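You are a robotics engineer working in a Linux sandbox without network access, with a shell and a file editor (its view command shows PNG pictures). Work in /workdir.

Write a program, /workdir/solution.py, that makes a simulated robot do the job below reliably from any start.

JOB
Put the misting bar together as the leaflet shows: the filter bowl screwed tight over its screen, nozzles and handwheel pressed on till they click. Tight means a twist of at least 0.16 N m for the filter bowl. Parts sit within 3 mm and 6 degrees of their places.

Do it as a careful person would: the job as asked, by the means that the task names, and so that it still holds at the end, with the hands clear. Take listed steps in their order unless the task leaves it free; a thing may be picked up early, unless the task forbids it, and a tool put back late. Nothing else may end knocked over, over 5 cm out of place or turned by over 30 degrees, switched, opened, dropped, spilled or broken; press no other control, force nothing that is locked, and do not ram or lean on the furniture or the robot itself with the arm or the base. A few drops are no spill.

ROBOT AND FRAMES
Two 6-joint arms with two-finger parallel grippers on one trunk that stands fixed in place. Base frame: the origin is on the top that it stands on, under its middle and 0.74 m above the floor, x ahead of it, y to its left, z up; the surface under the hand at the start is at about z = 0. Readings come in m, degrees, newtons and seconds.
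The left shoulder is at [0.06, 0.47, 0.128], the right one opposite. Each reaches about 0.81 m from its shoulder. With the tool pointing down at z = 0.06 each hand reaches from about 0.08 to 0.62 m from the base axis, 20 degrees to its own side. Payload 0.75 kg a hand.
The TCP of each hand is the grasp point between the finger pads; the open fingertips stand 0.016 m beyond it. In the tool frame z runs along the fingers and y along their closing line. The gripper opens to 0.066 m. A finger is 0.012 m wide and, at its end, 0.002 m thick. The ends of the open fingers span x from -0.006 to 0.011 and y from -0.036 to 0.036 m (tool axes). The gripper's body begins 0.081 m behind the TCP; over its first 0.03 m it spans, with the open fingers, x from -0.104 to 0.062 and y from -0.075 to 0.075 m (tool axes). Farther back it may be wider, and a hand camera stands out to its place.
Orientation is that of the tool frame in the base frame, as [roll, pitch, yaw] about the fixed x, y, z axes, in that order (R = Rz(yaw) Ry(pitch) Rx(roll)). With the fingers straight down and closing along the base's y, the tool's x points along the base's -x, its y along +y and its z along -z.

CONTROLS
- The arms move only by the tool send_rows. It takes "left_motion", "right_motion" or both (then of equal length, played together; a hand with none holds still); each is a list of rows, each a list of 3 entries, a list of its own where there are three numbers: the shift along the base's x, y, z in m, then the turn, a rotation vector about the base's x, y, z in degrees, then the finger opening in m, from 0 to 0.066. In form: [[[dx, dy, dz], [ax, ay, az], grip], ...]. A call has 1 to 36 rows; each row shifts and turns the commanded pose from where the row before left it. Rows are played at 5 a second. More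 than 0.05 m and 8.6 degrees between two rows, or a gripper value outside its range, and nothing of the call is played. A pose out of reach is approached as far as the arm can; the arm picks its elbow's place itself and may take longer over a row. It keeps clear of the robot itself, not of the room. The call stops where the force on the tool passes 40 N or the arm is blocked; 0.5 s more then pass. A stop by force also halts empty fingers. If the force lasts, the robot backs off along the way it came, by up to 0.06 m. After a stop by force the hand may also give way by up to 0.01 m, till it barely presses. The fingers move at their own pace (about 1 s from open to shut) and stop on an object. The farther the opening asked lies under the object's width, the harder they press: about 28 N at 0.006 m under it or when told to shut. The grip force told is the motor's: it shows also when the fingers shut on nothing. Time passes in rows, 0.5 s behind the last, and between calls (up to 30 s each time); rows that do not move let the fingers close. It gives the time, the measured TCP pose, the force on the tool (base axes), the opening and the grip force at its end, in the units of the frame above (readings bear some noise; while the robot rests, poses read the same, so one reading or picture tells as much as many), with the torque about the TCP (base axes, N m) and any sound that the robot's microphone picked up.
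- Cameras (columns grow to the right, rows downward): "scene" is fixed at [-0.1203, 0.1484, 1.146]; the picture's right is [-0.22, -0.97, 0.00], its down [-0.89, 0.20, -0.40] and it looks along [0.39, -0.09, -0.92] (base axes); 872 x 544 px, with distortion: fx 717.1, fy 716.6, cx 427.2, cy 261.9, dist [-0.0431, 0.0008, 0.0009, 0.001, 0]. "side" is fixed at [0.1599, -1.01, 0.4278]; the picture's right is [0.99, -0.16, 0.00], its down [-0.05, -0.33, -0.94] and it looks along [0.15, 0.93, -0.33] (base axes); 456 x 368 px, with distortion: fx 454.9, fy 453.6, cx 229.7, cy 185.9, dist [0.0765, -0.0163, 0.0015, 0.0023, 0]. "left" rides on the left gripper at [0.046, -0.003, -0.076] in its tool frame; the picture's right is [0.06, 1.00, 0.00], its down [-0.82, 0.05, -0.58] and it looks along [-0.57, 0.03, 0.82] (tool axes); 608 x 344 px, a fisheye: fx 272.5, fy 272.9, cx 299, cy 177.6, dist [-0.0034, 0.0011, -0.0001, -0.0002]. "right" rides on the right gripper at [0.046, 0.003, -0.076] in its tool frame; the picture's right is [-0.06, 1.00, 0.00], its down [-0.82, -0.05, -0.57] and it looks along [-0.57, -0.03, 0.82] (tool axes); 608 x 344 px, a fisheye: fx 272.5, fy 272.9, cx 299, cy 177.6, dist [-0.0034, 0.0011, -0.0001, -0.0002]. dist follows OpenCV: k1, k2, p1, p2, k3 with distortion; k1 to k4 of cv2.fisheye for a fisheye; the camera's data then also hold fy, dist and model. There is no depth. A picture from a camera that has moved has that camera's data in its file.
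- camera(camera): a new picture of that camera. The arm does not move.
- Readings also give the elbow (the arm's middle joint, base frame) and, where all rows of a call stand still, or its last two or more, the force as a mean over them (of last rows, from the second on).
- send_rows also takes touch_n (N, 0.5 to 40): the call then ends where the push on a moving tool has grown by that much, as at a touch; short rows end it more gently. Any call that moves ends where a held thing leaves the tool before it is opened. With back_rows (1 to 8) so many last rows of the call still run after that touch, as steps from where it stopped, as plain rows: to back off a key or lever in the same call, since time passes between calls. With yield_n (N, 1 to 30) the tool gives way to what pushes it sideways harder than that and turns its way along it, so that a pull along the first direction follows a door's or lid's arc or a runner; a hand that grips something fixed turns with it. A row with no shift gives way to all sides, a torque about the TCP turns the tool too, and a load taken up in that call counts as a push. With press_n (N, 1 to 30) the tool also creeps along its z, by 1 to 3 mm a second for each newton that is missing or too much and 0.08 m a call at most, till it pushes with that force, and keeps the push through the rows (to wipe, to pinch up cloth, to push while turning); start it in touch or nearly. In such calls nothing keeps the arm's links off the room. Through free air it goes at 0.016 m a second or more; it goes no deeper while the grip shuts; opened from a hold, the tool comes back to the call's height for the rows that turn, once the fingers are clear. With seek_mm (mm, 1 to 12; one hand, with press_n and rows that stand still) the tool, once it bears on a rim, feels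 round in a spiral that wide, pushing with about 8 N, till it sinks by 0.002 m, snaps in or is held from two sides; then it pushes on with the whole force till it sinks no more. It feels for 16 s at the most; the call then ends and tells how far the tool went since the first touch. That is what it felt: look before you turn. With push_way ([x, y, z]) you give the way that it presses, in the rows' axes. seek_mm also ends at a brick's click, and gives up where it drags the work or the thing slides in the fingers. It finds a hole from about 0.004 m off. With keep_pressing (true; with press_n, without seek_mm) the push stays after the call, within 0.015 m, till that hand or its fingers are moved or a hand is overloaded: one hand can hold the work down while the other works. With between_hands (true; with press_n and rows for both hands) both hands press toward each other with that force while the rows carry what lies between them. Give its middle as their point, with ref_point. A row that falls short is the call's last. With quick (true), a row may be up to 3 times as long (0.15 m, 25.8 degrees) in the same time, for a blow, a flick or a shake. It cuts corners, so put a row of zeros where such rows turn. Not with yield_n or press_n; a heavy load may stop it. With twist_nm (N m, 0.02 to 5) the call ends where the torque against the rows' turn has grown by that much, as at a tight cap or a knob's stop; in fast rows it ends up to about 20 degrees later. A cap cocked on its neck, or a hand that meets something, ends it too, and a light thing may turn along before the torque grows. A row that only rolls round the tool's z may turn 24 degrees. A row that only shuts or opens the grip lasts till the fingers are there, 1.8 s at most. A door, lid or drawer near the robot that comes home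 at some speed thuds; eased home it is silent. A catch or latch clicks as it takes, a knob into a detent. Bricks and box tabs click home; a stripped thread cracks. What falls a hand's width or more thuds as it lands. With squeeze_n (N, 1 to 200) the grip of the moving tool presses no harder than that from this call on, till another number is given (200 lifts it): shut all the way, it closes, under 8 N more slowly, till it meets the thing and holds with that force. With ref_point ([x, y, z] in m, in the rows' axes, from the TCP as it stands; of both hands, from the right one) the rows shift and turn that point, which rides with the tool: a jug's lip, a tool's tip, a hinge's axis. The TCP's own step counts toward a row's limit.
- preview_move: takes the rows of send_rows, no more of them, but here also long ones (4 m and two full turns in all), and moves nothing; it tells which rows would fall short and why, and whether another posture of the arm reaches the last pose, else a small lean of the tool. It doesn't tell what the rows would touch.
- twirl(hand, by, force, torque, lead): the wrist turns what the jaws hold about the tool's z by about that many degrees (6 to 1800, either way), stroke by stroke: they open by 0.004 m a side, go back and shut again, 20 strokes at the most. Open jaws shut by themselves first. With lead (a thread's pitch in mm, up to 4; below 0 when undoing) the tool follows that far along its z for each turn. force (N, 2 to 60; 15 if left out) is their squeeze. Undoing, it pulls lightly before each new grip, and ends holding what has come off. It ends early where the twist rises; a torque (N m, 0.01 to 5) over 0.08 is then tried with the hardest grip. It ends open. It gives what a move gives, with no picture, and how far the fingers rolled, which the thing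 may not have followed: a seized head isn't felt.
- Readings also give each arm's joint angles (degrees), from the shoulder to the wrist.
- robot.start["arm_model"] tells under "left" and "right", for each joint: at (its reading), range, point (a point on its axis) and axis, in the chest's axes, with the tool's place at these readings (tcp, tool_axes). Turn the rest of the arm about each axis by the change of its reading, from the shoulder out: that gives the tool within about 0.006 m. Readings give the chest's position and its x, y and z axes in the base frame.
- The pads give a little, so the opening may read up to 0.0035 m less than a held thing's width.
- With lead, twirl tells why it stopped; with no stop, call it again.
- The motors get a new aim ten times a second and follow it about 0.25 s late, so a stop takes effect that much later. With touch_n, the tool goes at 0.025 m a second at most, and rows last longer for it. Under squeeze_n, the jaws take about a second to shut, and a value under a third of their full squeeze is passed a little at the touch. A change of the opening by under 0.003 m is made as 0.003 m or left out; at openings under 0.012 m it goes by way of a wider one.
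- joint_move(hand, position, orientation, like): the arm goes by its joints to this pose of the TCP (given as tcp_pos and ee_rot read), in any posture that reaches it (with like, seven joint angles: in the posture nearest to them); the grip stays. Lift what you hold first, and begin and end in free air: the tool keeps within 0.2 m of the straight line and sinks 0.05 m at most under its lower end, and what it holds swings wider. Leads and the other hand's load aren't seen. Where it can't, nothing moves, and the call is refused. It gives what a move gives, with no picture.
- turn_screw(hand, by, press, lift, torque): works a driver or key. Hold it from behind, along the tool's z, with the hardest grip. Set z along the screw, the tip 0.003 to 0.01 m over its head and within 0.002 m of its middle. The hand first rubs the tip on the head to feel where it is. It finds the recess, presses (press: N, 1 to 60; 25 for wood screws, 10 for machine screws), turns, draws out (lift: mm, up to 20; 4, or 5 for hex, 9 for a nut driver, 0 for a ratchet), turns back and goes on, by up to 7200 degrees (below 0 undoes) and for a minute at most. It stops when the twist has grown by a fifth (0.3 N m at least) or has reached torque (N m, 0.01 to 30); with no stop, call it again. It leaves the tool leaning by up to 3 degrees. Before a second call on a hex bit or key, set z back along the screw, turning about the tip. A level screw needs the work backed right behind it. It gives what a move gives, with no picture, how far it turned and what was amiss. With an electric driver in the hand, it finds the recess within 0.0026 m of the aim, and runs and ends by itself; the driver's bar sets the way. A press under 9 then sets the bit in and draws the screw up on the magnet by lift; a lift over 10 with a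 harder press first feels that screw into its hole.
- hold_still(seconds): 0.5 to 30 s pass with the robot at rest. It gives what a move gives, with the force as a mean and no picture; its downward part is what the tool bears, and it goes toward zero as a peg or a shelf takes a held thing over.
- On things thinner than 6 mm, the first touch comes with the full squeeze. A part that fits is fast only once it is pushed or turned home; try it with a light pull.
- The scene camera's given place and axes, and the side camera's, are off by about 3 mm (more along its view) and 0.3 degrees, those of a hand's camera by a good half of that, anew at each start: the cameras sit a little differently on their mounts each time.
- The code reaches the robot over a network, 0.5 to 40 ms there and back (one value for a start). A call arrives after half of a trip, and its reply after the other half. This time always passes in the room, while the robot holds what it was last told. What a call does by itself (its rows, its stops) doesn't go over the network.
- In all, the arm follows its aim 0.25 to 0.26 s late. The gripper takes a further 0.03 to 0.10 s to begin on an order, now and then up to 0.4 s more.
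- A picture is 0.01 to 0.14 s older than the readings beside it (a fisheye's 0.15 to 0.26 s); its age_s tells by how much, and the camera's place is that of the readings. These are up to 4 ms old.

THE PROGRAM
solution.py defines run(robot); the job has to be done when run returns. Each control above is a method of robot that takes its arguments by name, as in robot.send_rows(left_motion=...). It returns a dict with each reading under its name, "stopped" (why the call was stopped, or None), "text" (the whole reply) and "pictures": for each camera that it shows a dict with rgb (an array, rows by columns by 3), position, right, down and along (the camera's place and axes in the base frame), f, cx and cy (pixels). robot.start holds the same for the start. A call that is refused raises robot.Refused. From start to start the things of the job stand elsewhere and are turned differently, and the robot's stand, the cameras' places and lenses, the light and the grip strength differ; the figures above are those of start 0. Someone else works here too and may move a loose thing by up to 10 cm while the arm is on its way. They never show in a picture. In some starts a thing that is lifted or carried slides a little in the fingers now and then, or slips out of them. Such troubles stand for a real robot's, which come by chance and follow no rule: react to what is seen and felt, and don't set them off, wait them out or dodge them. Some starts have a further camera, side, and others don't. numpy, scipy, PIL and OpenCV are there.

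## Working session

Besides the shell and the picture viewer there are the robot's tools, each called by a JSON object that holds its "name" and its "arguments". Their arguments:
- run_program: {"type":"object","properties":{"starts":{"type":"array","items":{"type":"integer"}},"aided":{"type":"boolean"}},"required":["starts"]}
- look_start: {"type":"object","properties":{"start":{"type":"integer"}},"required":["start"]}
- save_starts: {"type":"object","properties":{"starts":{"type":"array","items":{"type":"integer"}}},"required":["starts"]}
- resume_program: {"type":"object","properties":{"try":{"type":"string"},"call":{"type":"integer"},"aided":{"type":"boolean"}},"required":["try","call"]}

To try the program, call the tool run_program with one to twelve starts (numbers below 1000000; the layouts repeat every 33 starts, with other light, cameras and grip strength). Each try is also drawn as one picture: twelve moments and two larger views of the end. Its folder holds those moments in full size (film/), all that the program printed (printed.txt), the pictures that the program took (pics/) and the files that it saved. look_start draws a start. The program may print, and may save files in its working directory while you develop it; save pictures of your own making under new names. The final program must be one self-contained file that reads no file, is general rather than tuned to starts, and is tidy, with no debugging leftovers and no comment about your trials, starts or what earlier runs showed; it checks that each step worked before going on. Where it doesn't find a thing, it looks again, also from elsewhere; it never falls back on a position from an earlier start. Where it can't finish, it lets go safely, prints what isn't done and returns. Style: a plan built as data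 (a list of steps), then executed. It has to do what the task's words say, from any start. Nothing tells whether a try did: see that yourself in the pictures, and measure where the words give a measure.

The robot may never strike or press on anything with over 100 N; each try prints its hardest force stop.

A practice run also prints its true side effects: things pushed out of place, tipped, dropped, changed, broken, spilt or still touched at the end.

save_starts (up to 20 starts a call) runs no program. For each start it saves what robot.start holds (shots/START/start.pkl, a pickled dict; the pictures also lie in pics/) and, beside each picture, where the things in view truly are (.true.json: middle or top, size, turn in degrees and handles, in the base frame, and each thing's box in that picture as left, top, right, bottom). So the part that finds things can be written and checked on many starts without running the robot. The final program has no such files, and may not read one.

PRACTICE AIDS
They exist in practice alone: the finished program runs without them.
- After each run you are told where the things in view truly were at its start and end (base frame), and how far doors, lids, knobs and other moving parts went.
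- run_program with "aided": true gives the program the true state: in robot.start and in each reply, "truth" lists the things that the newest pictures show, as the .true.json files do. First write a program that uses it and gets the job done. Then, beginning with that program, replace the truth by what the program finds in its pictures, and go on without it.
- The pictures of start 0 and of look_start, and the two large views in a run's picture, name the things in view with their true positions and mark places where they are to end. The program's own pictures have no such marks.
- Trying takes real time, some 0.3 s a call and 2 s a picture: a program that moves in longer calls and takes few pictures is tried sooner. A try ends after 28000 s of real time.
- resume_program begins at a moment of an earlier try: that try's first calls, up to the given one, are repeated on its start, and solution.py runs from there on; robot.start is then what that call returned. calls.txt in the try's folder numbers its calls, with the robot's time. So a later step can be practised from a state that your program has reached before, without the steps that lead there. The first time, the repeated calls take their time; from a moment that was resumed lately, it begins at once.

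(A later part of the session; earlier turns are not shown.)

```bash
cd /workdir/runs/018_start0 && sed -n 1,215p out.txt | cut -c1-210
```

```text
   0 STEP look over the table 0 (real 0 s)
   7     pipe scene 0.87 333 [ 0.06 -0.13 -0.05 -0.19 -0.71  2.04] #0
   7   stock scene #1
   7       dwheel [334.2 394.4  21.5] tilt 0 head -33 sc 0.88
   7       screen [432.3 256.7  37. ] tilt 0 head 61 sc 0.80
   7       r bowl [432.5 351.4  39.5] tilt 0 head -176 sc 0.81
   7       riser [ 433.1 -401.6   53. ] tilt 0 head 9 sc 0.93
   7       riser [ 433.3 -349.4   53. ] tilt 0 head 50 sc 0.92
   7       riser [ 433.5 -297.2   53. ] tilt 0 head -114 sc 0.91
   7       riser [ 433.8 -245.2   53.1] tilt 0 head -43 sc 0.90
   7       nozzle [ 406.3 -146.6    9.9] tilt 92 head 45 sc 0.81
   7       nozzle [ 499.4 -489.8    9.9] tilt 89 head -172 sc 0.78
   7 STEP learn the left arm's errors 0 (real 11 s)
  17     pipe left 0.85 318 [ -1.37   1.6    3.44 -18.89   1.07  -2.28] #2
  21     pipe left 0.83 466 [ 0.17 -0.22  0.05  1.7   1.09  1.5 ] #3
  25     pipe left 0.84 342 [ 0.12 -0.01 -0.13  0.37 -1.17  0.31] #4
  30     pipe left 0.88 370 [ 0.02 -0.02  0.02 -0.05  0.1   0.27] #5
  35     pipe left 0.85 301 [-0.11  0.05 -0.11 -0.02 -0.98 -0.18] #6
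  35   offsets left [ 0.42 -0.23  0.39  0.02 -2.17 -3.19] 5
  35 STEP learn the right arm's errors 0 (real 32 s)
  44     pipe right 0.88 256 [ 0.83 -0.96 -0.54  3.22  4.34 -2.82] #7
  49     pipe right 0.79 459 [ 0.05  0.03  0.04 -0.45  0.23  0.5 ] #8
  53     pipe right 0.72 443 [-0.03 -0.03  0.08 -0.11 -0.45 -0.1 ] #9
  58     pipe right 0.78 383 [-0.06  0.02 -0.1  -0.48 -0.33  0.  ] #10
  63     pipe right 0.76 394 [-0.14 -0.06  0.07 -0.37 -0.83 -0.22] #11
  63   offsets right [-0.73 -0.07 -0.03  1.33 -0.24 -1.14] 5
  63 STEP find the parts 0 (real 54 s)
  67     pipe scene 0.87 334 [ 0.02 -0.02 -0.01  0.29 -0.16  0.31] #12
  67   stock scene #13
  67       dwheel [336.3 401.   21.5] tilt 0 head -56 sc 0.87
  67       screen [434.9 263.1  37. ] tilt 0 head 71 sc 0.79
  67       r bowl [434.9 358.2  39.5] tilt 0 head -169 sc 0.81
  67       riser [ 436.4 -394.6   53. ] tilt 0 head -46 sc 0.93
  67       riser [ 436.5 -342.5   53. ] tilt 0 head -117 sc 0.92
  67       riser [ 436.6 -290.4   53. ] tilt 0 head -108 sc 0.90
  67       riser [ 436.9 -238.6   53. ] tilt 0 head -97 sc 0.90
  67       nozzle [ 409.4 -139.9    9.9] tilt 92 head 45 sc 0.80
  67       nozzle [ 502.8 -482.2    9.9] tilt 90 head -172 sc 0.79
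  67 STEP press the handwheel on 0 (real 62 s)
  74   stock left #14
  74       dwheel [335.8 400.7  21.9] tilt 0 head -154 sc 0.76
  74       r bowl [433.8 358.2  40.5] tilt 0 head -46 sc 0.70
  74   grasp dwheel [335.8 400.7  21.9] tilt 0 head -154 sc 0.76 left 0.26 slant 0 57.0
  77     pre dwheel [335.8 400.2  21.9] tilt 0 head -102 sc 0.76 0.58 [-0.02 -0.51  0.03] #15
  81     at grasp miss [ 0.68 -0.25  0.51] F [0.4  0.31 0.96] open 57.1 0.0
  83     shut miss [ 0.14 -0.14 -0.  ] F [-0.16  0.39  3.05] open 38.5 28.2
  85   seating left 0.2
  92     held [(np.float64(0.64), 80, [0.0, 0.3, 0.0, -0.6, 0.1, -0.6]), (np.float64(0.65), 79, [0.1, 1.0, 0.0, -0.3, 0.1, -0.8])] #16
  92     pipe left 0.77 162 [-0.04 -0.01 -0.12  0.15 -0.24  0.08] #17
  94     lined up miss [ 0.68  0.27 -0.25] F [ 0.21 -0.16  0.5 ] open 38.5 28.1
  95       push 0 h 12.56 side [0.62 0.18] [ 0.51 -0.42  0.72] open 38.5
  97       push 0 h 10.55 side [0.61 0.19] [-1.48  2.56  3.73] open 38.5
  98       push 0 h 6.38 side [0.12 0.4 ] [-0.62  0.48  0.92] open 38.5
 100       push 0 h 2.78 side [0.32 0.47] [-0.14  0.4   0.9 ] open 38.5
 101       push 0 h 1.82 side [0.23 0.38] [-0.38  1.58  7.96] open 38.5
 102       push 0 h 1.73 side [0.22 0.3 ] [-0.85  1.75  9.13] open 38.5
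 104       push 6 h 1.72 side [0.25 0.26] [-1.29  2.95 12.9 ] open 38.5
 105       push 12 h 1.81 side [-0.1   0.72] [-0.15  0.58  5.86] open 38.5
 107       push 18 h 1.82 side [0.14 0.47] [-0.71  0.8   6.95] open 38.5
 108       push 24 h 1.67 side [0.28 0.34] [-0.23  0.47  9.4 ] open 38.5
 110       push 30 h 1.72 side [0.18 0.45] [-0.38  0.01 12.45] open 38.5
 119     pipe left 0.75 317 [-0.05  0.04  0.04 -0.38 -0.13 -0.36] #18
 119     seat the handwheel 0.84 [-0.08  0.01 -0.   -0.01  0.07  0.84] #19
 121     pipe left 0.78 395 [-0.05 -0.03 -0.04  0.11 -0.12  0.19] #20
 129       push 0 h 11.82 side [-0.29 -0.86] [ 0.07 -0.32  0.86] open 0.0
 130       push 0 h 8.12 side [-0.38 -0.21] [ 0.2  -0.13  0.79] open 0.0
 132       push 0 h 4.61 side [-0.19 -0.41] [ 0.23 -0.65  0.89] open 0.0
 133       push 0 h 1.64 side [-0.57 -0.11] [ 0.49 -0.11  1.06] open 0.0
 135       push 0 h 0.69 side [-0.36 -0.43] [-0.73  0.83  6.74] open 0.0
 136       push 0 h 0.69 side [-0.36 -0.43] [-0.76  0.89  6.46] open 0.0
 137       push 6 h 0.56 side [-0.41 -0.54] [-1.37  1.45 11.54] open 0.0
 139       push 12 h 0.67 side [-0.69  0.02] [ 0.06 -0.1   6.82] open 0.0
 140       push 18 h 0.7 side [-0.52 -0.24] [-0.31  0.52  6.92] open 0.0
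 142       push 24 h 0.65 side [-0.67 -0.54] [0.09 0.68 9.71] open 0.0
 144       push 30 h 0.58 side [-0.83 -0.54] [-0.28  0.61 10.54] open 0.0
 152     pipe left 0.74 316 [ 0.03  0.04  0.1   0.12 -0.01 -0.15] #21
 152     seat the handwheel 0.81 [ 0.04 -0.24  0.    0.06 -0.24  1.36] #22
 152 STEP put the screen into the filter head 0 (real 146 s)
 155   stock left #23
 155       screen [435.  263.4  37.8] tilt 0 head -54 sc 0.76
 155       r bowl [436.1 357.7  39.6] tilt 0 head -65 sc 0.78
 155   grasp screen [435.  263.4  37.8] tilt 0 head -54 sc 0.76 left 0.12 slant -0 43.0
 159     pre screen [434.2 263.4  38.7] tilt 0 head -83 sc 0.76 0.67 [-0.79  0.03  0.86] #24
 165     at grasp miss [ 0.24 -0.38  0.46] F [ 0.57 -0.29  0.84] open 41.9 0.1
 167     shut miss [-0.98 -0.6  -1.53] F [ 0.08 -0.04  0.26] open 24.8 13.6
 169   seating left 0.06
 176     held [(np.float64(0.6), 159, [-0.3, -0.4, -0.0, -0.2, 0.3, -1.3]), (np.float64(0.58), 119, [0.4, -18.4, -0.0, -15.8, -0.4, -5.0])] #25
 176     pipe left 0.79 139 [-0.03  0.04 -0.15 -0.13 -0.07  0.12] #26
 178     lined up miss [-0.27 -0.64 -0.33] F [ 0.05 -0.23  0.65] open 24.8 13.3
 179       push 0 h 11.09 side [ 0.14 -0.69] [ 0.17 -0.37  0.74] open 24.8
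 181       push 0 h 9.18 side [ 0.12 -0.76] [-0.22  0.43  5.73] open 24.8
 182       push 0 h 7.0 side [ 0.28 -0.64] [-0.23  0.05  3.93] open 24.8
 183       push 0 h 5.5 side [ 0.18 -0.53] [-0.38 -0.18  4.59] open 24.8
 185       push 0 h 4.22 side [-0.09 -0.56] [-0.27  0.32  4.56] open 24.8
 186       push 0 h 3.87 side [-0.06 -0.6 ] [-0.47  0.32  4.99] open 24.8
 188       push 6 h 1.02 side [-0.12 -0.58] [-0.38  0.44  4.66] open 24.8
 189       push 6 h 0.19 side [ 0.12 -1.04] [-0.71  1.05  5.92] open 24.8
 190       push 6 h 0.19 side [ 0.12 -1.04] [-0.44  0.9   6.29] open 24.8
 192       push 10 h 0.19 side [ 0.12 -1.04] [-0.51  0.72  7.39] open 24.8
 200     pipe left 0.78 390 [0.09 0.09 0.15 0.   0.33 0.08] #27
 200     seat the filter screen 0.8 [ 0.35  0.12  0.   -0.37 -0.12  1.11] #28
 200 STEP put the bowl over the screen 0 (real 201 s)
 203   stock left #29
 203       r bowl [434.4 358.1  39.6] tilt 0 head 153 sc 0.52
 203   grasp r bowl [434.4 358.1  39.6] tilt 0 head 153 sc 0.52 left 0.39 slant 0 59.0
 206     pre r bowl [435.1 357.8  40.7] tilt 1 head -75 sc 0.52 0.48 [ 0.66 -0.25  1.15] #30
 210     at grasp miss [0.25 0.58 0.3 ] F [0.72 0.22 0.65] open 60.8 0.1
 212     shut miss [ 0.2   0.38 -0.19] F [0.38 0.55 1.15] open 41.0 18.5
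 214   seating left 0.33
 221     held [(np.float64(0.65), 134, [-0.0, -1.6, -0.0, -0.1, 0.0, -1.0]), (np.float64(0.64), 134, [-0.0, -1.7, -0.0, -0.1, 0.0, -1.3])] #31
 221     pipe left 0.82 121 [-0.03  0.09 -0.07 -0.23  0.07 -0.37] #32
 224     lined up miss [-0.36 -0.56  0.04] F [ 0.4  -0.02  0.56] open 40.9 17.0
 226       push 0 h 12.88 side [-0.03 -0.83] [ 0.24 -0.14  0.54] open 40.9
 227       push 0 h 9.3 side [ 0.03 -0.82] [ 0.26 -0.31  0.77] open 40.9
 229       push 0 h 5.58 side [-0.42 -0.34] [0.29 0.   0.75] open 40.9
 230       push 0 h 1.78 side [ 0.02 -0.16] [ 0.59 -0.54  0.53] open 40.7
 232       push 0 h 0.81 side [-0.35  1.1 ] [-0.25  2.43  7.1 ] open 40.7
 233       push 0 h 0.81 side [-0.36  1.  ] [-0.19  2.5   6.76] open 40.7
 234       push 3 h 0.78 side [-0.32  0.95] [-0.31  2.89 10.27] open 40.7
 243     pipe left 0.71 330 [ 0.06 -0.12  0.07  0.16  0.22  0.51] #33
 243     seat the filter bowl 0.64 [ 0.28 -0.71 -0.   -0.35 -0.4   1.33] #34
 243 STEP screw the bowl tight 0 (real 250 s)
 246     pipe left 0.7 384 [ 0.01 -0.04  0.    0.08 -0.02  0.25] #35
 263     regrip -0.01 miss [ 0.24  0.2  -0.75] F [0.13 0.26 1.77] open 40.7 10.5
 272      stroke 0.05
 293     regrip 0.01 miss [ 0.16  0.57 -1.36] F [ 0.44 -0.06  1.04] open 41.2 10.2
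 303      stroke 0.07
 321     regrip 0.02 miss [ 0.15  0.48 -0.51] F [ 1.39 -0.74  0.9 ] open 40.9 10.0
 332      stroke 0.05
 352     regrip 0.04 miss [-0.04  0.28 -0.61] F [0.33 0.04 0.67] open 41.2 10.5
 361      stop stopped in row 29 (left hand): the torque grew by the amount asked; the commanded pose is now the measured one -0.19 -81.0
 372     regrip -0.01 miss [-0.43  0.41 -0.22] F [-0.71  0.73  0.09] open 40.9 27.4
 375      turn 37.51 0.23
 376      turn 34.4 0.22
 378      turn 31.69 0.29
 387     pipe left 0.71 331 [ 0.01 -0.05  0.    0.15 -0.19  0.36] #36
 387     seat the tight filter bowl 0.54 [ 0.26 -0.84 -0.   -0.24 -0.2   0.62] #37
 387 STEP push riser 1 into its socket 0 (real 419 s)
 395   stock right #38
 395       riser [ 436.6 -291.2   52.8] tilt 0 head -88 sc 0.80
 395       riser [ 436.2 -343.2   52.9] tilt 0 head -167 sc 0.79
 395       riser [ 446.  -394.3   53. ] tilt 0 head 164 sc 0.57
 395       nozzle [ 502.1 -482.3    9.8] tilt 90 head -168 sc 0.87
 395   grasp riser [ 446.  -394.3   53. ] tilt 0 head 164 sc 0.57 right 0.53 slant 0 29.6
 401     pre riser [ 436.3 -394.5   53.2] tilt 0 head 101 sc 0.57 0.66 [-9.65 -0.2   0.15] #39
 402     pre riser [ 436.2 -394.7   53.9] tilt 1 head -72 sc 0.57 0.67 [-0.07 -0.17  0.75] #40
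 407     at grasp miss [ 0.4  -0.75 -0.28] F [0.26 0.14 1.07] open 30.1 0.1
 409     shut miss [-0.58 -0.54 -1.76] F [0.38 0.08 0.52] open 10.6 28.0
 411   seating right 0.39
 422     held [(np.float64(0.54), 52, [0.0, 0.2, 0.0, -1.0, 0.1, 0.8]), (np.float64(0.49), 53, [-0.9, -0.1, -0.1, -1.2, 0.4, 0.5])] #41
 422     pipe right 0.87 134 [ 0.03 -0.02  0.02 -0.19  0.15  0.47] #42
 424     lined up miss [-0.4   0.5  -0.42] F [2.2  5.16 0.55] open 10.6 28.2
 425       push 0 h 24.21 side [0.27 1.21] [2.16 4.61 0.56] open 10.6
 427       push 0 h 20.27 side [-0.26 -0.03] [2.21 4.73 0.44] open 10.6
 428       push 0 h 19.66 side [0.02 0.45] [2.45 3.22 2.33] open 10.6
 430       push 6 h 18.7 side [ 0.2  -0.14] [0.9  1.18 5.05] open 10.6
 431       push 6 h 18.7 side [ 0.21 -0.15] [1.28 2.15 4.94] open 10.4
 432       push 12 h 18.68 side [ 0.25 -0.08] [-0.91 -2.08  5.66] open 10.4
 434       push 18 h 16.09 side [ 0.03 -0.3 ] [-0.59 -2.08 10.54] open 10.4
 435       push 18 h 15.78 side [ 0.03 -0.29] [ 1.18  0.61 12.46] open 10.4
 437       push 24 h 13.77 side [-0.   -0.34] [ 2.02  2.74 14.75] open 10.4
 438       push 24 h 12.59 side [-0.29 -0.32] [ 1.86  3.2  14.95] open 10.4
 439       push 24 h 11.49 side [-0.1  -0.15] [ 1.87  3.1  14.71] open 10.4
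 441       push 24 h 10.68 side [-0.19 -0.13] [ 2.05  2.83 14.73] open 10.4
 442       push 24 h 9.58 side [-0.1   0.04] [ 1.87  2.91 14.89] open 10.4
 443       push 24 h 8.88 side [-0.02 -0.28] [ 1.7   2.6  14.95] open 10.4
 445       push 28 h 6.97 side [-0.01 -0.35] [ 1.57  3.01 14.04] open 10.4
 446       push 28 h 6.97 side [-0.01 -0.35] [ 2.49  3.94 15.06] open 10.4
 465     pipe left 0.68 309 [ 0.03 -0.03  0.03  0.57  0.05  0.11] #43
 465     seat riser 1 0.81 [ 0.8   0.45 -0.   -0.15 -0.17 10.28] #44
 469     pipe left 0.65 324 [ 0.   -0.03 -0.05  0.78  0.39  0.02] #45
 480       push 0 h 21.2 side [ 0.44 -0.  ] [ 2.52 -4.39  1.5 ] open 0.0
 482       push 0 h 17.71 side [ 0.53 -0.41] [ 2.37 -4.06  1.12] open 0.0
 484       push 0 h 13.71 side [-0.58 -0.27] [ 2.76 -4.14  0.93] open 0.0
 485       push 0 h 10.83 side [-0.36 -0.73] [ 2.33 -3.98  1.22] open 0.0
 486       push 0 h 8.31 side [-0.28 -0.71] [ 2.51 -4.27  1.37] open 0.0
 488       push 0 h 8.31 side [-0.31 -0.7 ] [ 2.13 -4.14  2.31] open 0.0
 489       push 6 h 8.34 side [-0.36 -0.72] [ 1.06 -1.42  4.59] open 0.0
 491       push 12 h 8.38 side [-0.84  0.33] [-1.22  2.71  5.94] open 0.0
 492       push 18 h 8.15 side [-0.31 -0.63] [-0.62  1.28 11.43] open 0.0
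 494       push 24 h 0.18 side [-0.71 -0.04] [ 0.4   0.54 16.9 ] open 0.0
 495       push 24 h 0.11 side [-0.75  0.14] [ 1.77 -2.74 15.45] open 0.0
 497       push 28 h 0.23 side [-1.13  1.01] [ 1.26 -0.24 16.53] open 0.0
 506     pipe left 0.78 305 [ 0.08  0.05  0.14 -0.46 -0.49 -0.12] #46
 506     seat riser 1 0.85 [ 0.76 -0.34  0.   -0.43  0.05  0.58] #47
 506 STEP push riser 2 into its socket 0 (real 545 s)
 515   stock right #48
 515       riser [ 437.4 -239.8   53. ] tilt 0 head 174 sc 0.75
 515       riser [ 436.8 -291.3   53. ] tilt 0 head 149 sc 0.70
 515       nozzle [ 409.9 -139.6    9.8] tilt 90 head 45 sc 0.84
 515   grasp riser [ 437.4 -239.8   53. ] tilt 0 head 174 sc 0.75 right 0.44 slant -0 29.6
 520     pre riser [ 437.3 -239.2   53.5] tilt 1 head 114 sc 0.75 0.79 [-0.11  0.51  0.56] #49
 526     at grasp miss [ 0.02  0.3  -0.06] F [ 0.43 -0.24  0.85] open 29.5 0.1
 527     shut miss [ 0.17 -0.53 -1.09] F [-0.1  -0.24  0.73] open 10.6 28.1
 529   seating right 0.34
 536     held [(np.float64(0.53), 52, [-0.4, -0.3, 0.0, -0.4, 0.2, -1.2]), (np.float64(0.52), 80, [1.0, 13.5, -0.1, 6.1, -1.1, 10.1])] #50
 536     pipe right 0.56 140 [-0.05 -0.01 -0.17 -0.55  0.31 -0.16] #51
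 538     lined up miss [ 0.75  0.23 -1.12] F [0.54 0.7  1.09] open 10.6 27.9
 539       push 0 h 21.95 side [ 0.59 -0.07] [-0.2  -0.65  2.59] open 10.6
 541       push 0 h 19.93 side [ 0.05 -0.49] [-0.2  -0.89  9.13] open 10.6
 542       push 0 h 18.84 side [ 0.5  -0.22] [-0.15 -0.94 10.26] open 10.6
 543       push 0 h 18.62 side [ 0.51 -0.2 ] [-0.25 -0.79 10.66] open 10.6
 545       push 6 h 17.65 side [0.57 0.39] [-0.82 -1.03 10.47] open 10.6
 546       push 6 h 17.65 side [0.57 0.39] [-0.89 -1.15  8.24] open 10.6
 548       push 12 h 17.65 side [0.57 0.39] [-0.31 -0.58  4.35] open 10.6
 549       push 18 h 17.63 side [0.47 0.24] [-0.23 -0.77  7.22] open 10.6
 551       push 24 h 17.63 side [0.47 0.24] [-0.43 -0.99  9.1 ] open 10.6
 552       push 28 h 17.14 side [ 0.16 -0.03] [-0.38 -0.62 10.97] open 10.6
 563     pipe right 0.66 316 [ 0.23 -0.08 -0.02  0.02  0.26 -0.27] #52
 563     seat riser 2 0.83 [ 0.42 -0.91 -0.    0.21  0.42 16.48] #53
 567     pipe right 0.6 337 [ 0.12 -0.04 -0.03  0.19  0.19 -0.02] #54
 575       push 0 h 21.17 side [ 0.9  -0.25] [2.28 3.96 0.93] open 0.0
 576       push 0 h 17.41 side [ 1.02 -0.09] [2.26 4.02 1.08] open 0.0
 578       push 0 h 17.01 side [1.17 0.28] [1.83 3.05 1.85] open 0.0
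 579       push 6 h 16.98 side [ 0.86 -0.12] [0.73 1.75 4.23] open 0.0
```

View /workdir/runs/018_start0/film.png

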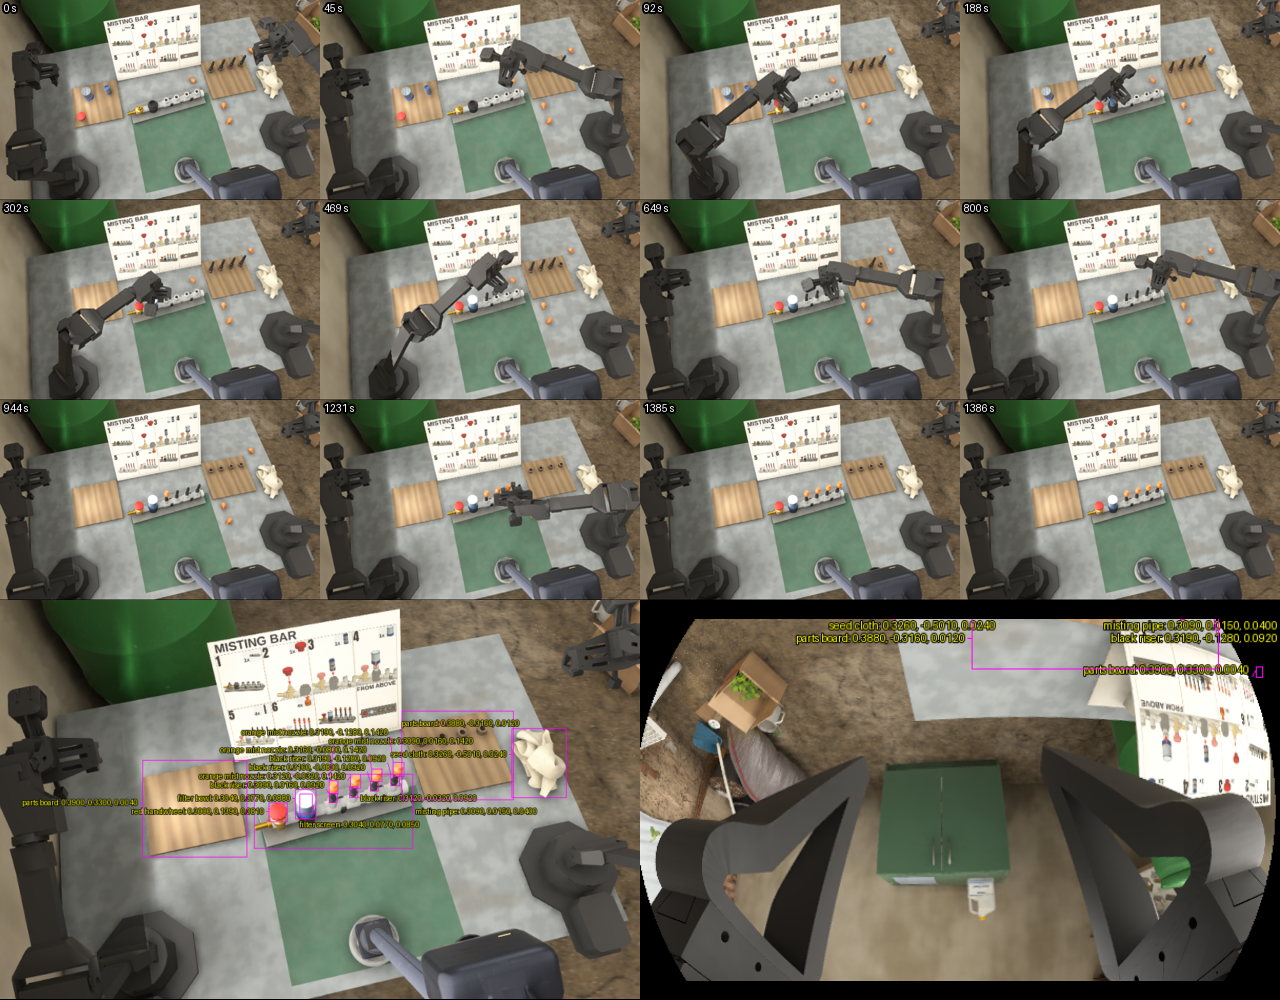

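```bash
cd /workdir/runs/018_start0 && grep -n heard out.txt; awk '$1>=800' out.txt | grep -v -E "push (0|6|12|18) |  pipe " | cut -c1-190 | head -120; tail -8 out.txt
```

```text
363: 880     heard: snap
422:1039     heard: snap
494:1227     heard: snap
552:1368     heard: snap
 805     seat riser 4 0.84 [ 0.55  1.41  0.    0.12 -0.27  1.67] #80
 805 STEP press nozzle 1 on 0 (real 897 s)
 809   stock right #81
 809       nozzle [ 409.7 -138.6   10.2] tilt 90 head 47 sc 0.86
 809   grasp nozzle [ 409.7 -138.6   10.2] tilt 90 head 47 sc 0.86 right 2.32 slant 75 38.0
 814     pre nozzle [ 409.8 -138.7   10.6] tilt 90 head 46 sc 0.86 0.91 [ 0.09 -0.07  0.38] #82
 820     at grasp miss [ 0.17  0.6  -0.69] F [0.27 0.61 0.59] open 39.1 0.1
 822     shut miss [ 0.17  0.69 -0.69] F [0.34 0.48 1.04] open 19.1 28.5
 823   seating right 2.14
 835     held [(np.float64(0.58), 81, [-0.1, 1.1, 0.7, -1.7, -0.1, 2.9]), (np.float64(0.58), 79, [-0.1, 1.6, 0.7, -2.1, -0.1, 3.4])] #83
 836     held [(np.float64(0.57), 80, [0.0, 0.4, -0.1, -0.3, 0.0, 0.5]), (np.float64(0.57), 78, [-0.0, 0.5, -0.1, -0.3, 0.0, 0.5])] #85
 840     lined up miss [ 0.39 -0.41  0.13] F [0.33 0.49 0.86] open 19.1 28.1
 849     held [(np.float64(0.54), 79, [0.0, 0.0, -0.1, -0.0, 0.0, 0.0]), (np.float64(0.55), 80, [0.0, 0.1, -0.2, 0.0, -0.0, -0.0])] #87
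 851     lined up miss [ 0.12 -0.13  0.22] F [0.23 0.44 0.9 ] open 19.1 28.0
 864     held [(np.float64(0.55), 79, [-0.0, 0.0, 0.1, 0.0, 0.0, -0.0]), (np.float64(0.55), 79, [-0.0, 0.0, 0.1, 0.0, 0.0, -0.0])] #89
 866     lined up miss [-0.54  0.43 -0.16] F [-0.2   0.31  0.97] open 19.1 27.9
 880     heard: snap
 880       push 24 h 2.86 side [0.77 0.75] [ 0.65  1.46 19.01] open 19.1
 901     seat nozzle 1 0.9 [ 1.96  0.21 -0.    0.63 -2.41  4.08] #92
 927       push 24 h 1.29 side [4.29 1.  ] [-0.36  1.57 17.74] open 0.0
 928       push 24 h 1.15 side [3.89 1.9 ] [ 1.93 -2.87 15.73] open 0.0
 929       push 28 h 1.19 side [3.7  2.26] [ 2.31 -2.68 17.19] open 0.0
 938     seat nozzle 1 0.86 [-2.49 -1.99 -0.   -0.47 -1.35  2.3 ] #95
 938 TROUBLE nozzle 1 does not go home
 938 STEP press nozzle 1 on 1 (real 1088 s)
 944   stock scene #97
 944       nozzle [ 502.4 -481.9    9.9] tilt 89 head -172 sc 0.79
 951     seat nozzle 1 0.89 [-2.22 -1.86 -0.   -0.45 -1.33  2.44] #99
 953     seat nozzle 1 0.88 [-2.25 -1.98 -0.   -0.36 -1.27  2.03] #101
 977       push 24 h 1.71 side [-0.12  0.04] [-0.25 -0.16 19.96] open 0.0
 979       push 28 h 1.13 side [ 0.48 -0.1 ] [-0.06 -0.35 25.3 ] open 0.0
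 987     seat nozzle 1 0.91 [-0.22 -0.65 -0.   -0.98 -0.14  1.76] #104
 987 STEP press nozzle 2 on 0 (real 1142 s)
 996   stock right #105
 996       nozzle [ 503.  -481.4    9.9] tilt 92 head -168 sc 0.86
 996   grasp nozzle [ 503.  -481.4    9.9] tilt 92 head -168 sc 0.86 right 1.68 slant -75 38.0
1001     pre nozzle [ 503.2 -481.9   10.3] tilt 93 head -167 sc 0.86 0.85 [ 0.25 -0.43  0.4 ] #106
1006     at grasp miss [1.4  0.03 0.32] F [-1.49 -0.14  0.7 ] open 38.0 0.1
1007     shut miss [ 0.66 -0.38 -0.63] F [-2.03 -0.23  0.26] open 19.1 27.4
1009   seating right 1.6
1023     held [(np.float64(0.71), 76, [0.1, 0.9, 1.0, -0.7, -0.1, -0.8]), (np.float64(0.71), 76, [0.1, 0.9, 1.1, -0.7, -0.2, -0.8])] #107
1025     lined up miss [-0.48  0.29 -0.25] F [0.03 0.47 0.92] open 19.1 27.7
1039     heard: snap
1039       push 24 h 1.52 side [0.25 0.96] [ 0.28  0.21 19.9 ] open 19.1
1055     seat nozzle 2 0.76 [-0.3  -0.68  0.   -0.32  0.12  2.61] #110
1077       push 24 h 1.52 side [ 0.78 -0.12] [-0.65 -2.   17.81] open 0.4
1079       push 28 h 1.52 side [ 0.78 -0.12] [-0.09 -0.14 24.35] open 0.4
1088     seat nozzle 2 0.78 [-0.37  0.29  0.    0.02  0.14  2.05] #113
1088 TROUBLE nozzle 2 does not go home
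1088 STEP press nozzle 2 on 1 (real 1271 s)
1093   stock scene #115
1100     seat nozzle 2 0.79 [-0.3   0.21  0.    0.05  0.17  1.98] #117
1102     seat nozzle 2 0.78 [-0.3   0.17 -0.    0.18  0.1   1.84] #119
1127       push 24 h 1.17 side [ 1.07 -0.3 ] [-0.01 -0.22 20.3 ] open 0.0
1128       push 28 h 0.83 side [1.31 0.15] [ 0.35  0.75 26.27] open 0.0
1138     seat nozzle 2 0.79 [-0.88  0.87  0.    0.17 -0.13  0.39] #122
1138 STEP press nozzle 3 on 0 (real 1327 s)
1143   stock scene #124
1149   stock right #125
1149       nozzle [ 245.6 -243.7    9.8] tilt 89 head 162 sc 0.87
1149       nozzle [ 170.6 -243.4    9.8] tilt 90 head 126 sc 0.86
1152   stock right #126
1152       nozzle [ 245.5 -243.3   10.3] tilt 90 head 161 sc 0.89
1152   grasp nozzle [ 245.5 -243.3   10.3] tilt 90 head 161 sc 0.89 right 1.56 slant -60 38.0
1160     pre nozzle [ 245.5 -243.3   10.3] tilt 90 head 161 sc 0.89 0.0 [-0.  0.  0.] #127
1160 TROUBLE the nozzle is not where it was
1160 STEP press nozzle 3 on 1 (real 1347 s)
1169   stock scene #129
1175   stock right #130
1175       nozzle [ 215.7 -185.1   10.1] tilt 90 head 113 sc 0.89
1175       nozzle [ 170.5 -243.1    9.8] tilt 90 head 127 sc 0.87
1175   grasp nozzle [ 170.5 -243.1    9.8] tilt 90 head 127 sc 0.87 right 1.47 slant -45 38.0
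1185     pre nozzle [ 170.2 -243.4    9.7] tilt 90 head 127 sc 0.87 0.96 [-0.36 -0.32 -0.08] #131
1191     at grasp miss [-0.16  0.44  0.16] F [-0.03  0.33  0.99] open 38.0 0.0
1192     shut miss [ 0.65  0.18 -0.64] F [-0.06  0.52  0.99] open 19.1 28.3
1194   seating right 1.13
1209     held [(np.float64(0.84), 42, [0.1, -0.0, 0.4, -0.3, -0.1, -1.1]), (np.float64(0.84), 41, [0.1, 0.7, 0.4, 0.2, -0.1, -1.8])] #132
1211     lined up miss [-0.88 -0.03 -0.13] F [-0.1   0.51  0.67] open 19.1 27.2
1224       push 24 h 5.15 side [0.66 0.61] [-0.52 -0.71 20.26] open 19.1
1225       push 24 h 5.0 side [0.68 0.6 ] [-1.01 -0.69 21.13] open 19.1
1227     heard: snap
1227       push 28 h 0.99 side [0.4  0.82] [-0.08  1.01 23.68] open 19.1
1240     seat nozzle 3 0.75 [ 0.36 -0.04 -0.   -0.21  0.23  3.14] #135
1263       push 24 h 1.59 side [-0.73 -0.54] [ 0.57  1.3  14.23] open 0.0
1265       push 28 h 1.7 side [-1.02 -1.11] [ 1.06  1.65 17.16] open 0.0
1273     seat nozzle 3 0.74 [-0.46 -0.28  0.    0.15 -0.22  2.22] #138
1273 TROUBLE nozzle 3 does not go home
1273 STEP press nozzle 3 on 2 (real 1486 s)
1278   stock scene #140
1284     seat nozzle 3 0.74 [-0.42 -0.12  0.    0.14 -0.17  2.33] #142
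1286     seat nozzle 3 0.71 [-0.61 -0.11 -0.    0.   -0.01  1.6 ] #144
1308       push 24 h 1.26 side [-0.27  0.81] [-0.81 -1.4  17.35] open 0.4
1309       push 28 h 0.73 side [-0.64  0.76] [ 0.41  0.96 26.97] open 0.4
1318     seat nozzle 3 0.74 [ 0.47  0.52 -0.    0.12 -0.14  0.85] #147
1318 STEP press nozzle 4 on 0 (real 1538 s)
1321   stock right #148
1321       nozzle [ 216.  -185.2   10.3] tilt 89 head 115 sc 0.91
1321   grasp nozzle [ 216.  -185.2   10.3] tilt 89 head 115 sc 0.91 right 1.25 slant -30 38.0
1331     pre nozzle [ 215.4 -185.3   10.2] tilt 90 head 114 sc 0.91 0.91 [-0.58 -0.14 -0.17] #149
1337     at grasp miss [-0.34 -0.41  0.7 ] F [ 0.21  2.52 -1.24] open 37.6 0.2
1338     shut miss [-0.32 -0.29  0.56] F [ 0.18  1.91 -0.32] open 18.7 27.8
1340   seating right 0.8
1351     held [(np.float64(0.81), 29, [-0.0, -2.1, -0.1, 0.2, -0.0, -0.6]), (np.float64(0.81), 24, [-0.0, 0.1, -0.1, 0.6, -0.0, -0.3])] #150
1354     lined up miss [0.54 0.22 1.58] F [0.24 0.48 0.7 ] open 18.7 28.4
1367       push 24 h 7.39 side [ 1.85 -0.09] [ 1.07  0.85 13.9 ] open 18.7
1368     heard: snap
1368       push 28 h 2.6 side [2.04 0.09] [ 0.78  0.53 21.27] open 18.7
1380     seat nozzle 4 0.76 [-1.08  0.62  0.    0.19 -0.44  1.77] #153
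1380 STEP draw the hands back 0 (real 1636 s)
1385 STEP check the finished bar 0 (real 1639 s)
1385     seat the handwheel 0.88 [ 0.08  0.29  0.    0.2  -0.15  0.18] #154
1385     seat nozzle 1 0.77 [-0.07 -0.12 -0.   -0.17  0.09  1.17] #155
1385     seat nozzle 2 0.8 [-0.03  0.29 -0.    0.18 -0.03  1.44] #156
1385     seat nozzle 3 0.77 [ 0.36  0.42 -0.    0.25 -0.12  1.26] #157
1385     seat nozzle 4 0.83 [-0.01  0.32  0.    0.38 -0.19  1.69] #158
1385 END real 1644 s
1380 STEP draw the hands back 0 (real 1636 s)
1385 STEP check the finished bar 0 (real 1639 s)
1385     seat the handwheel 0.88 [ 0.08  0.29  0.    0.2  -0.15  0.18] #154
1385     seat nozzle 1 0.77 [-0.07 -0.12 -0.   -0.17  0.09  1.17] #155
1385     seat nozzle 2 0.8 [-0.03  0.29 -0.    0.18 -0.03  1.44] #156
1385     seat nozzle 3 0.77 [ 0.36  0.42 -0.    0.25 -0.12  1.26] #157
1385     seat nozzle 4 0.83 [-0.01  0.32  0.    0.38 -0.19  1.69] #158
1385 END real 1644 s
```

```bash
cd /workdir/runs/018_start0 && awk '$1>=840 && $1<=882' out.txt | cut -c1-150 | grep -v pipe;  awk '$1>=1025 && $1<=1042' out.txt | cut -c1-150; awk '$1>=1211 && $1<=1228' out.txt | cut -c1-150; awk '$1>=700 && $1<=756' out.txt | cut -c1-150 | tail -32; grep -E "^(8[0-9]|9[0-9]|10[0-9]|11[0-9]) " calls.txt | cut -c1-140 | head -5
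```

```text
 840     lined up miss [ 0.39 -0.41  0.13] F [0.33 0.49 0.86] open 19.1 28.1
 841       push 0 h 12.93 side [ 0.23 -0.2 ] [0.29 0.56 1.18] open 19.1
 843       push 0 h 12.5 side [0.32 0.37] [1.01 0.74 2.44] open 19.1
 844       push 6 h 12.62 side [0.34 0.39] [ 0.87 -0.03  5.33] open 19.1
 846       push 12 h 12.31 side [-0.11  0.94] [ 1.28 -0.22  8.04] open 19.1
 849     held [(np.float64(0.54), 79, [0.0, 0.0, -0.1, -0.0, 0.0, 0.0]), (np.float64(0.55), 80, [0.0, 0.1, -0.2, 0.0, -0.0, -0.0])] #87
 851     lined up miss [ 0.12 -0.13  0.22] F [0.23 0.44 0.9 ] open 19.1 28.0
 852       push 0 h 13.44 side [0.28 0.25] [0.1  0.78 0.93] open 19.1
 854       push 0 h 12.07 side [0.5  0.08] [0.85 0.3  1.72] open 19.1
 855       push 0 h 11.89 side [0.53 0.04] [1.06 0.89 2.32] open 19.1
 857       push 6 h 10.74 side [0.42 0.39] [1.21 0.78 5.22] open 19.1
 858       push 6 h 10.74 side [0.49 0.41] [1.11 0.53 4.92] open 19.1
 859       push 12 h 9.32 side [0.42 0.54] [ 1.4  -0.32  8.08] open 19.1
 861       push 12 h 9.15 side [0.49 0.51] [ 1.3  -0.16  8.02] open 19.1
 864     held [(np.float64(0.55), 79, [-0.0, 0.0, 0.1, 0.0, 0.0, -0.0]), (np.float64(0.55), 79, [-0.0, 0.0, 0.1, 0.0, 0.0, -0.0])] #89
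 866     lined up miss [-0.54  0.43 -0.16] F [-0.2   0.31  0.97] open 19.1 27.9
 867       push 0 h 12.86 side [-0.28  0.27] [-0.12  0.39  0.65] open 19.1
 868       push 0 h 11.41 side [-0.14  0.82] [0.24 0.16 1.67] open 19.1
 870       push 0 h 11.27 side [-0.18  0.8 ] [0.03 0.93 2.01] open 19.1
 871       push 6 h 10.11 side [0.31 0.44] [0.48 0.12 5.08] open 19.1
 873       push 6 h 9.98 side [0.45 0.39] [0.06 0.09 5.8 ] open 19.1
 874       push 12 h 8.35 side [ 1.01 -0.04] [ 0.3  -0.78  8.47] open 19.1
 875       push 12 h 8.37 side [ 1.03 -0.03] [0.53 0.36 8.  ] open 19.1
 877       push 18 h 7.32 side [1.15 0.71] [ 0.56  0.6  14.44] open 19.1
 878       push 18 h 7.32 side [1.15 0.71] [ 0.3   0.52 14.83] open 19.1
 880     heard: snap
 880       push 24 h 2.86 side [0.77 0.75] [ 0.65  1.46 19.01] open 19.1
1025     lined up miss [-0.48  0.29 -0.25] F [0.03 0.47 0.92] open 19.1 27.7
1026       push 0 h 11.74 side [0.07 0.05] [-0.37  0.34  0.75] open 19.1
1028       push 0 h 9.6 side [0.13 0.34] [-0.07  0.06  2.23] open 19.1
1029       push 0 h 9.26 side [0.44 0.6 ] [0.11 0.46 3.19] open 19.1
1031       push 6 h 8.24 side [0.49 1.01] [-0.36 -0.13  6.63] open 19.1
1032       push 6 h 8.27 side [0.51 1.05] [0.26 0.38 7.33] open 19.1
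1033       push 12 h 7.2 side [0.45 0.88] [-0.18 -0.94  8.62] open 19.1
1035       push 12 h 7.24 side [0.5  0.88] [0.35 0.65 9.03] open 19.1
1036       push 18 h 6.09 side [0.35 0.71] [ 0.03 -0.29 15.29] open 19.1
1038       push 18 h 5.98 side [0.34 0.7 ] [-0.18 -0.2  15.93] open 19.1
1039     heard: snap
1039       push 24 h 1.52 side [0.25 0.96] [ 0.28  0.21 19.9 ] open 19.1
1211     lined up miss [-0.88 -0.03 -0.13] F [-0.1   0.51  0.67] open 19.1 27.2
1213       push 0 h 11.99 side [-0.5   0.23] [-0.01  0.66  0.95] open 19.1
1214       push 0 h 9.5 side [-0.33  0.47] [-0.5   0.24  2.42] open 19.1
1215       push 0 h 8.95 side [0.73 1.01] [-0.09  0.19  3.63] open 19.1
1217       push 6 h 8.04 side [0.99 0.83] [0.05 0.25 5.69] open 19.1
1218       push 6 h 7.85 side [1.1  1.03] [0.21 0.4  7.46] open 19.1
1220       push 12 h 7.69 side [ 0.57 -0.18] [ 0.08 -0.66  7.91] open 19.1
1221       push 18 h 6.85 side [-0.86 -0.31] [-0.21 -0.93  9.48] open 19.1
1223       push 18 h 6.29 side [0.48 0.34] [ 0.05  0.95 14.75] open 19.1
1224       push 24 h 5.15 side [0.66 0.61] [-0.52 -0.71 20.26] open 19.1
1225       push 24 h 5.0 side [0.68 0.6 ] [-1.01 -0.69 21.13] open 19.1
1227     heard: snap
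1227       push 28 h 0.99 side [0.4  0.82] [-0.08  1.01 23.68] open 19.1
 700       push 24 h 19.65 side [ 0.25 -0.97] [-0.18 -0.68  8.87] open 10.6
 701       push 28 h 19.65 side [ 0.25 -0.97] [-0.4  -1.31  9.97] open 10.6
 712     pipe right 0.67 282 [ 0.08 -0.05  0.05  0.28  0.14 -0.43] #67
 712     seat riser 4 0.77 [-0.06  2.37 -0.    0.15 -0.1  18.54] #68
 715     pipe right 0.7 267 [ 0.04 -0.01 -0.04  0.16  0.14 -0.  ] #69
 727       push 0 h 21.37 side [0.77 0.18] [0.46 0.37 0.68] open 0.0
 728       push 0 h 18.74 side [ 1.5 -0. ] [0.76 0.48 4.36] open 0.0
 730       push 0 h 17.79 side [1.85 0.72] [1.04 1.51 7.6 ] open 0.0
 731       push 0 h 16.79 side [1.88 0.6 ] [1.11 1.77 7.68] open 0.0
 732       push 0 h 16.79 side [2.11 0.83] [0.56 0.87 6.79] open 0.0
 734       push 6 h 13.71 side [ 1.85 -0.  ] [0.82 1.41 8.71] open 0.0
 735       push 6 h 12.26 side [2.22 0.73] [1.13 1.69 9.2 ] open 0.0
 736       push 6 h 10.81 side [2.03 0.55] [1.11 1.88 9.48] open 0.0
 738       push 6 h 10.01 side [2.13 0.57] [1.15 1.09 9.21] open 0.0
 739       push 6 h 9.0 side [2.12 0.46] [1.05 1.74 9.91] open 0.0
 740       push 6 h 8.41 side [1.93 0.63] [1.03 1.77 9.72] open 0.0
 742       push 12 h 8.39 side [ 1.08 -0.78] [-0.28  0.21  2.87] open 0.0
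 743       push 18 h 8.27 side [ 1.28 -0.59] [0.88 0.63 7.8 ] open 0.0
 745       push 24 h 8.22 side [ 0.5  -1.13] [-0.2  -0.37  8.61] open 0.0
 746       push 28 h 8.19 side [ 0.62 -0.93] [ 0.04 -0.09  9.05] open 0.0
 754     pipe right 0.66 280 [ 0.05 -0.04  0.12  0.44 -0.   -0.46] #70
 754     seat riser 4 0.74 [-0.67  2.03 -0.    0.13 -0.19  4.81] #71
 754 TROUBLE riser 4 does not go home
 754 STEP push riser 4 into its socket 1 (real 839 s)
80 152.1 s send_rows
81 152.1 s camera
82 155.6 s send_rows
83 155.6 s camera
84 159.6 s send_rows
```

```bash
cd /workdir && awk '$2>360 && $2<384' runs/018_start0/calls.txt | head -30; cat > solution.py <<'EOF'
def run(robot):
    out=[]
    for k in range(40):
        r=robot.send_rows(left_motion=[[[0,0,0],[0,0,-2],0]]*2+[[[0,0,0],[0,0,0],0]]*2)
        out.append('%.0f:%.2f%s'%(r['left_joint angles'][6],r['left_ft_torque'][2],[l for l in r['text'].split('\n') if l.startswith('heard')] or ''))
        if r['stopped']: out.append(r['stopped']); break
    print(' '.join(out))
EOF
```

```text
186 361.7 s send_rows
187 362.8 s send_rows
188 363.9 s send_rows
189 364.6 s joint_move
190 368.9 s send_rows
191 370.9 s send_rows
192 372.4 s send_rows
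193 373.7 s send_rows
194 375.2 s send_rows
195 376.7 s send_rows
196 378.2 s send_rows
197 379.6 s send_rows
198 380.9 s send_rows
199 383.2 s send_rows
```

{"name": "resume_program", "arguments": {"try": "018_start0", "call": 196}}

```text
start 0: the program ran to its end; ended at 431 s after 38 calls; force stops 0; side effects: mist bowl is still touched; picture: runs/019_start0/film.png
truly, at the start (base frame, m): misting pipe middle [0.309, 0.015, 0.04], turned -86.0 degrees; black riser middle [0.435, -0.237, 0.053], turned -90.0 degrees; black riser middle [0.435, -0.289, 0.053], turned -90.0 degrees; black riser middle [0.435, -0.341, 0.053], turned -90.0 degrees; black riser middle [0.435, -0.393, 0.053], turned -90.0 degrees; filter screen middle [0.43, 0.265, 0.037], turned -90.0 degrees; orange mist nozzle middle [0.168, -0.244, 0.01], turned 127.0 degrees; orange mist nozzle middle [0.501, -0.48, 0.01], turned 104.0 degrees; orange mist nozzle middle [0.407, -0.138, 0.01], turned 46.0 degrees; orange mist nozzle middle [0.243, -0.244, 0.01], turned 162.0 degrees; filter bowl middle [0.43, 0.36, 0.04], turned 180.0 degrees; red handwheel middle [0.331, 0.402, 0.022], turned 57.0 degrees; seed cloth middle [0.326, -0.501, 0.024], its own corners [[0.227, -0.481, 0.014], [0.301, -0.509, 0.001], [0.419, -0.518, 0.001], [0.319, -0.46, 0.038]], 14% lying open; parts board middle [0.39, -0.315, 0.012], turned -90.0 degrees; parts board middle [0.39, 0.33, 0.004], turned -90.0 degrees
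truly, at the end (base frame, m): misting pipe middle [0.308, 0.015, 0.04], turned -86.0 degrees; black riser middle [0.435, -0.237, 0.053], turned -90.0 degrees; black riser middle [0.435, -0.289, 0.053], turned -90.0 degrees; black riser middle [0.435, -0.341, 0.053], turned -90.0 degrees; black riser middle [0.435, -0.393, 0.053], turned -90.0 degrees; filter screen middle [0.304, 0.077, 0.085], turned -116.0 degrees; orange mist nozzle middle [0.168, -0.244, 0.01], turned 127.0 degrees; orange mist nozzle middle [0.501, -0.48, 0.01], turned 104.0 degrees; orange mist nozzle middle [0.407, -0.138, 0.01], turned 46.0 degrees; orange mist nozzle middle [0.243, -0.244, 0.01], turned 162.0 degrees; filter bowl middle [0.304, 0.078, 0.088], turned 143.0 degrees; red handwheel middle [0.299, 0.139, 0.081], turned 11.0 degrees; leaflet middle [0.58, 0.005, 0.133], turned -90.0 degrees; parts board middle [0.39, 0.33, 0.004], turned -90.0 degrees; seed cloth middle [0.326, -0.501, 0.024], its own corners [[0.227, -0.481, 0.014], [0.301, -0.509, 0.001], [0.419, -0.518, 0.001], [0.319, -0.46, 0.038]], 14% lying open; parts board middle [0.39, -0.315, 0.012], turned -90.0 degrees
31:0.29 27:0.28 23:0.38 19:0.50 15:0.35 11:0.36 7:0.55 3:0.60 -0:0.74 -5:0.46 -9:0.71 -13:0.24 -17:0.48 -20:0.62 -25:0.62 -29:0.40 -32:0.64 -37:0.43 -41:0.48 -44:0.57 -49:0.29 -53:0.48 -57:0.47 -61:0.36 -66:0.12 -69:0.21 -73:0.29 -78:0.04 -81:0.29 -86:0.29 -90:0.05 -93:0.13 -98:0.03 -101:0.36 -105:0.11 -109:0.18 -113:0.21 -118:0.03 stopped in row 4 (left hand): the held thing left the tool; the commanded pose is now the measured one
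```

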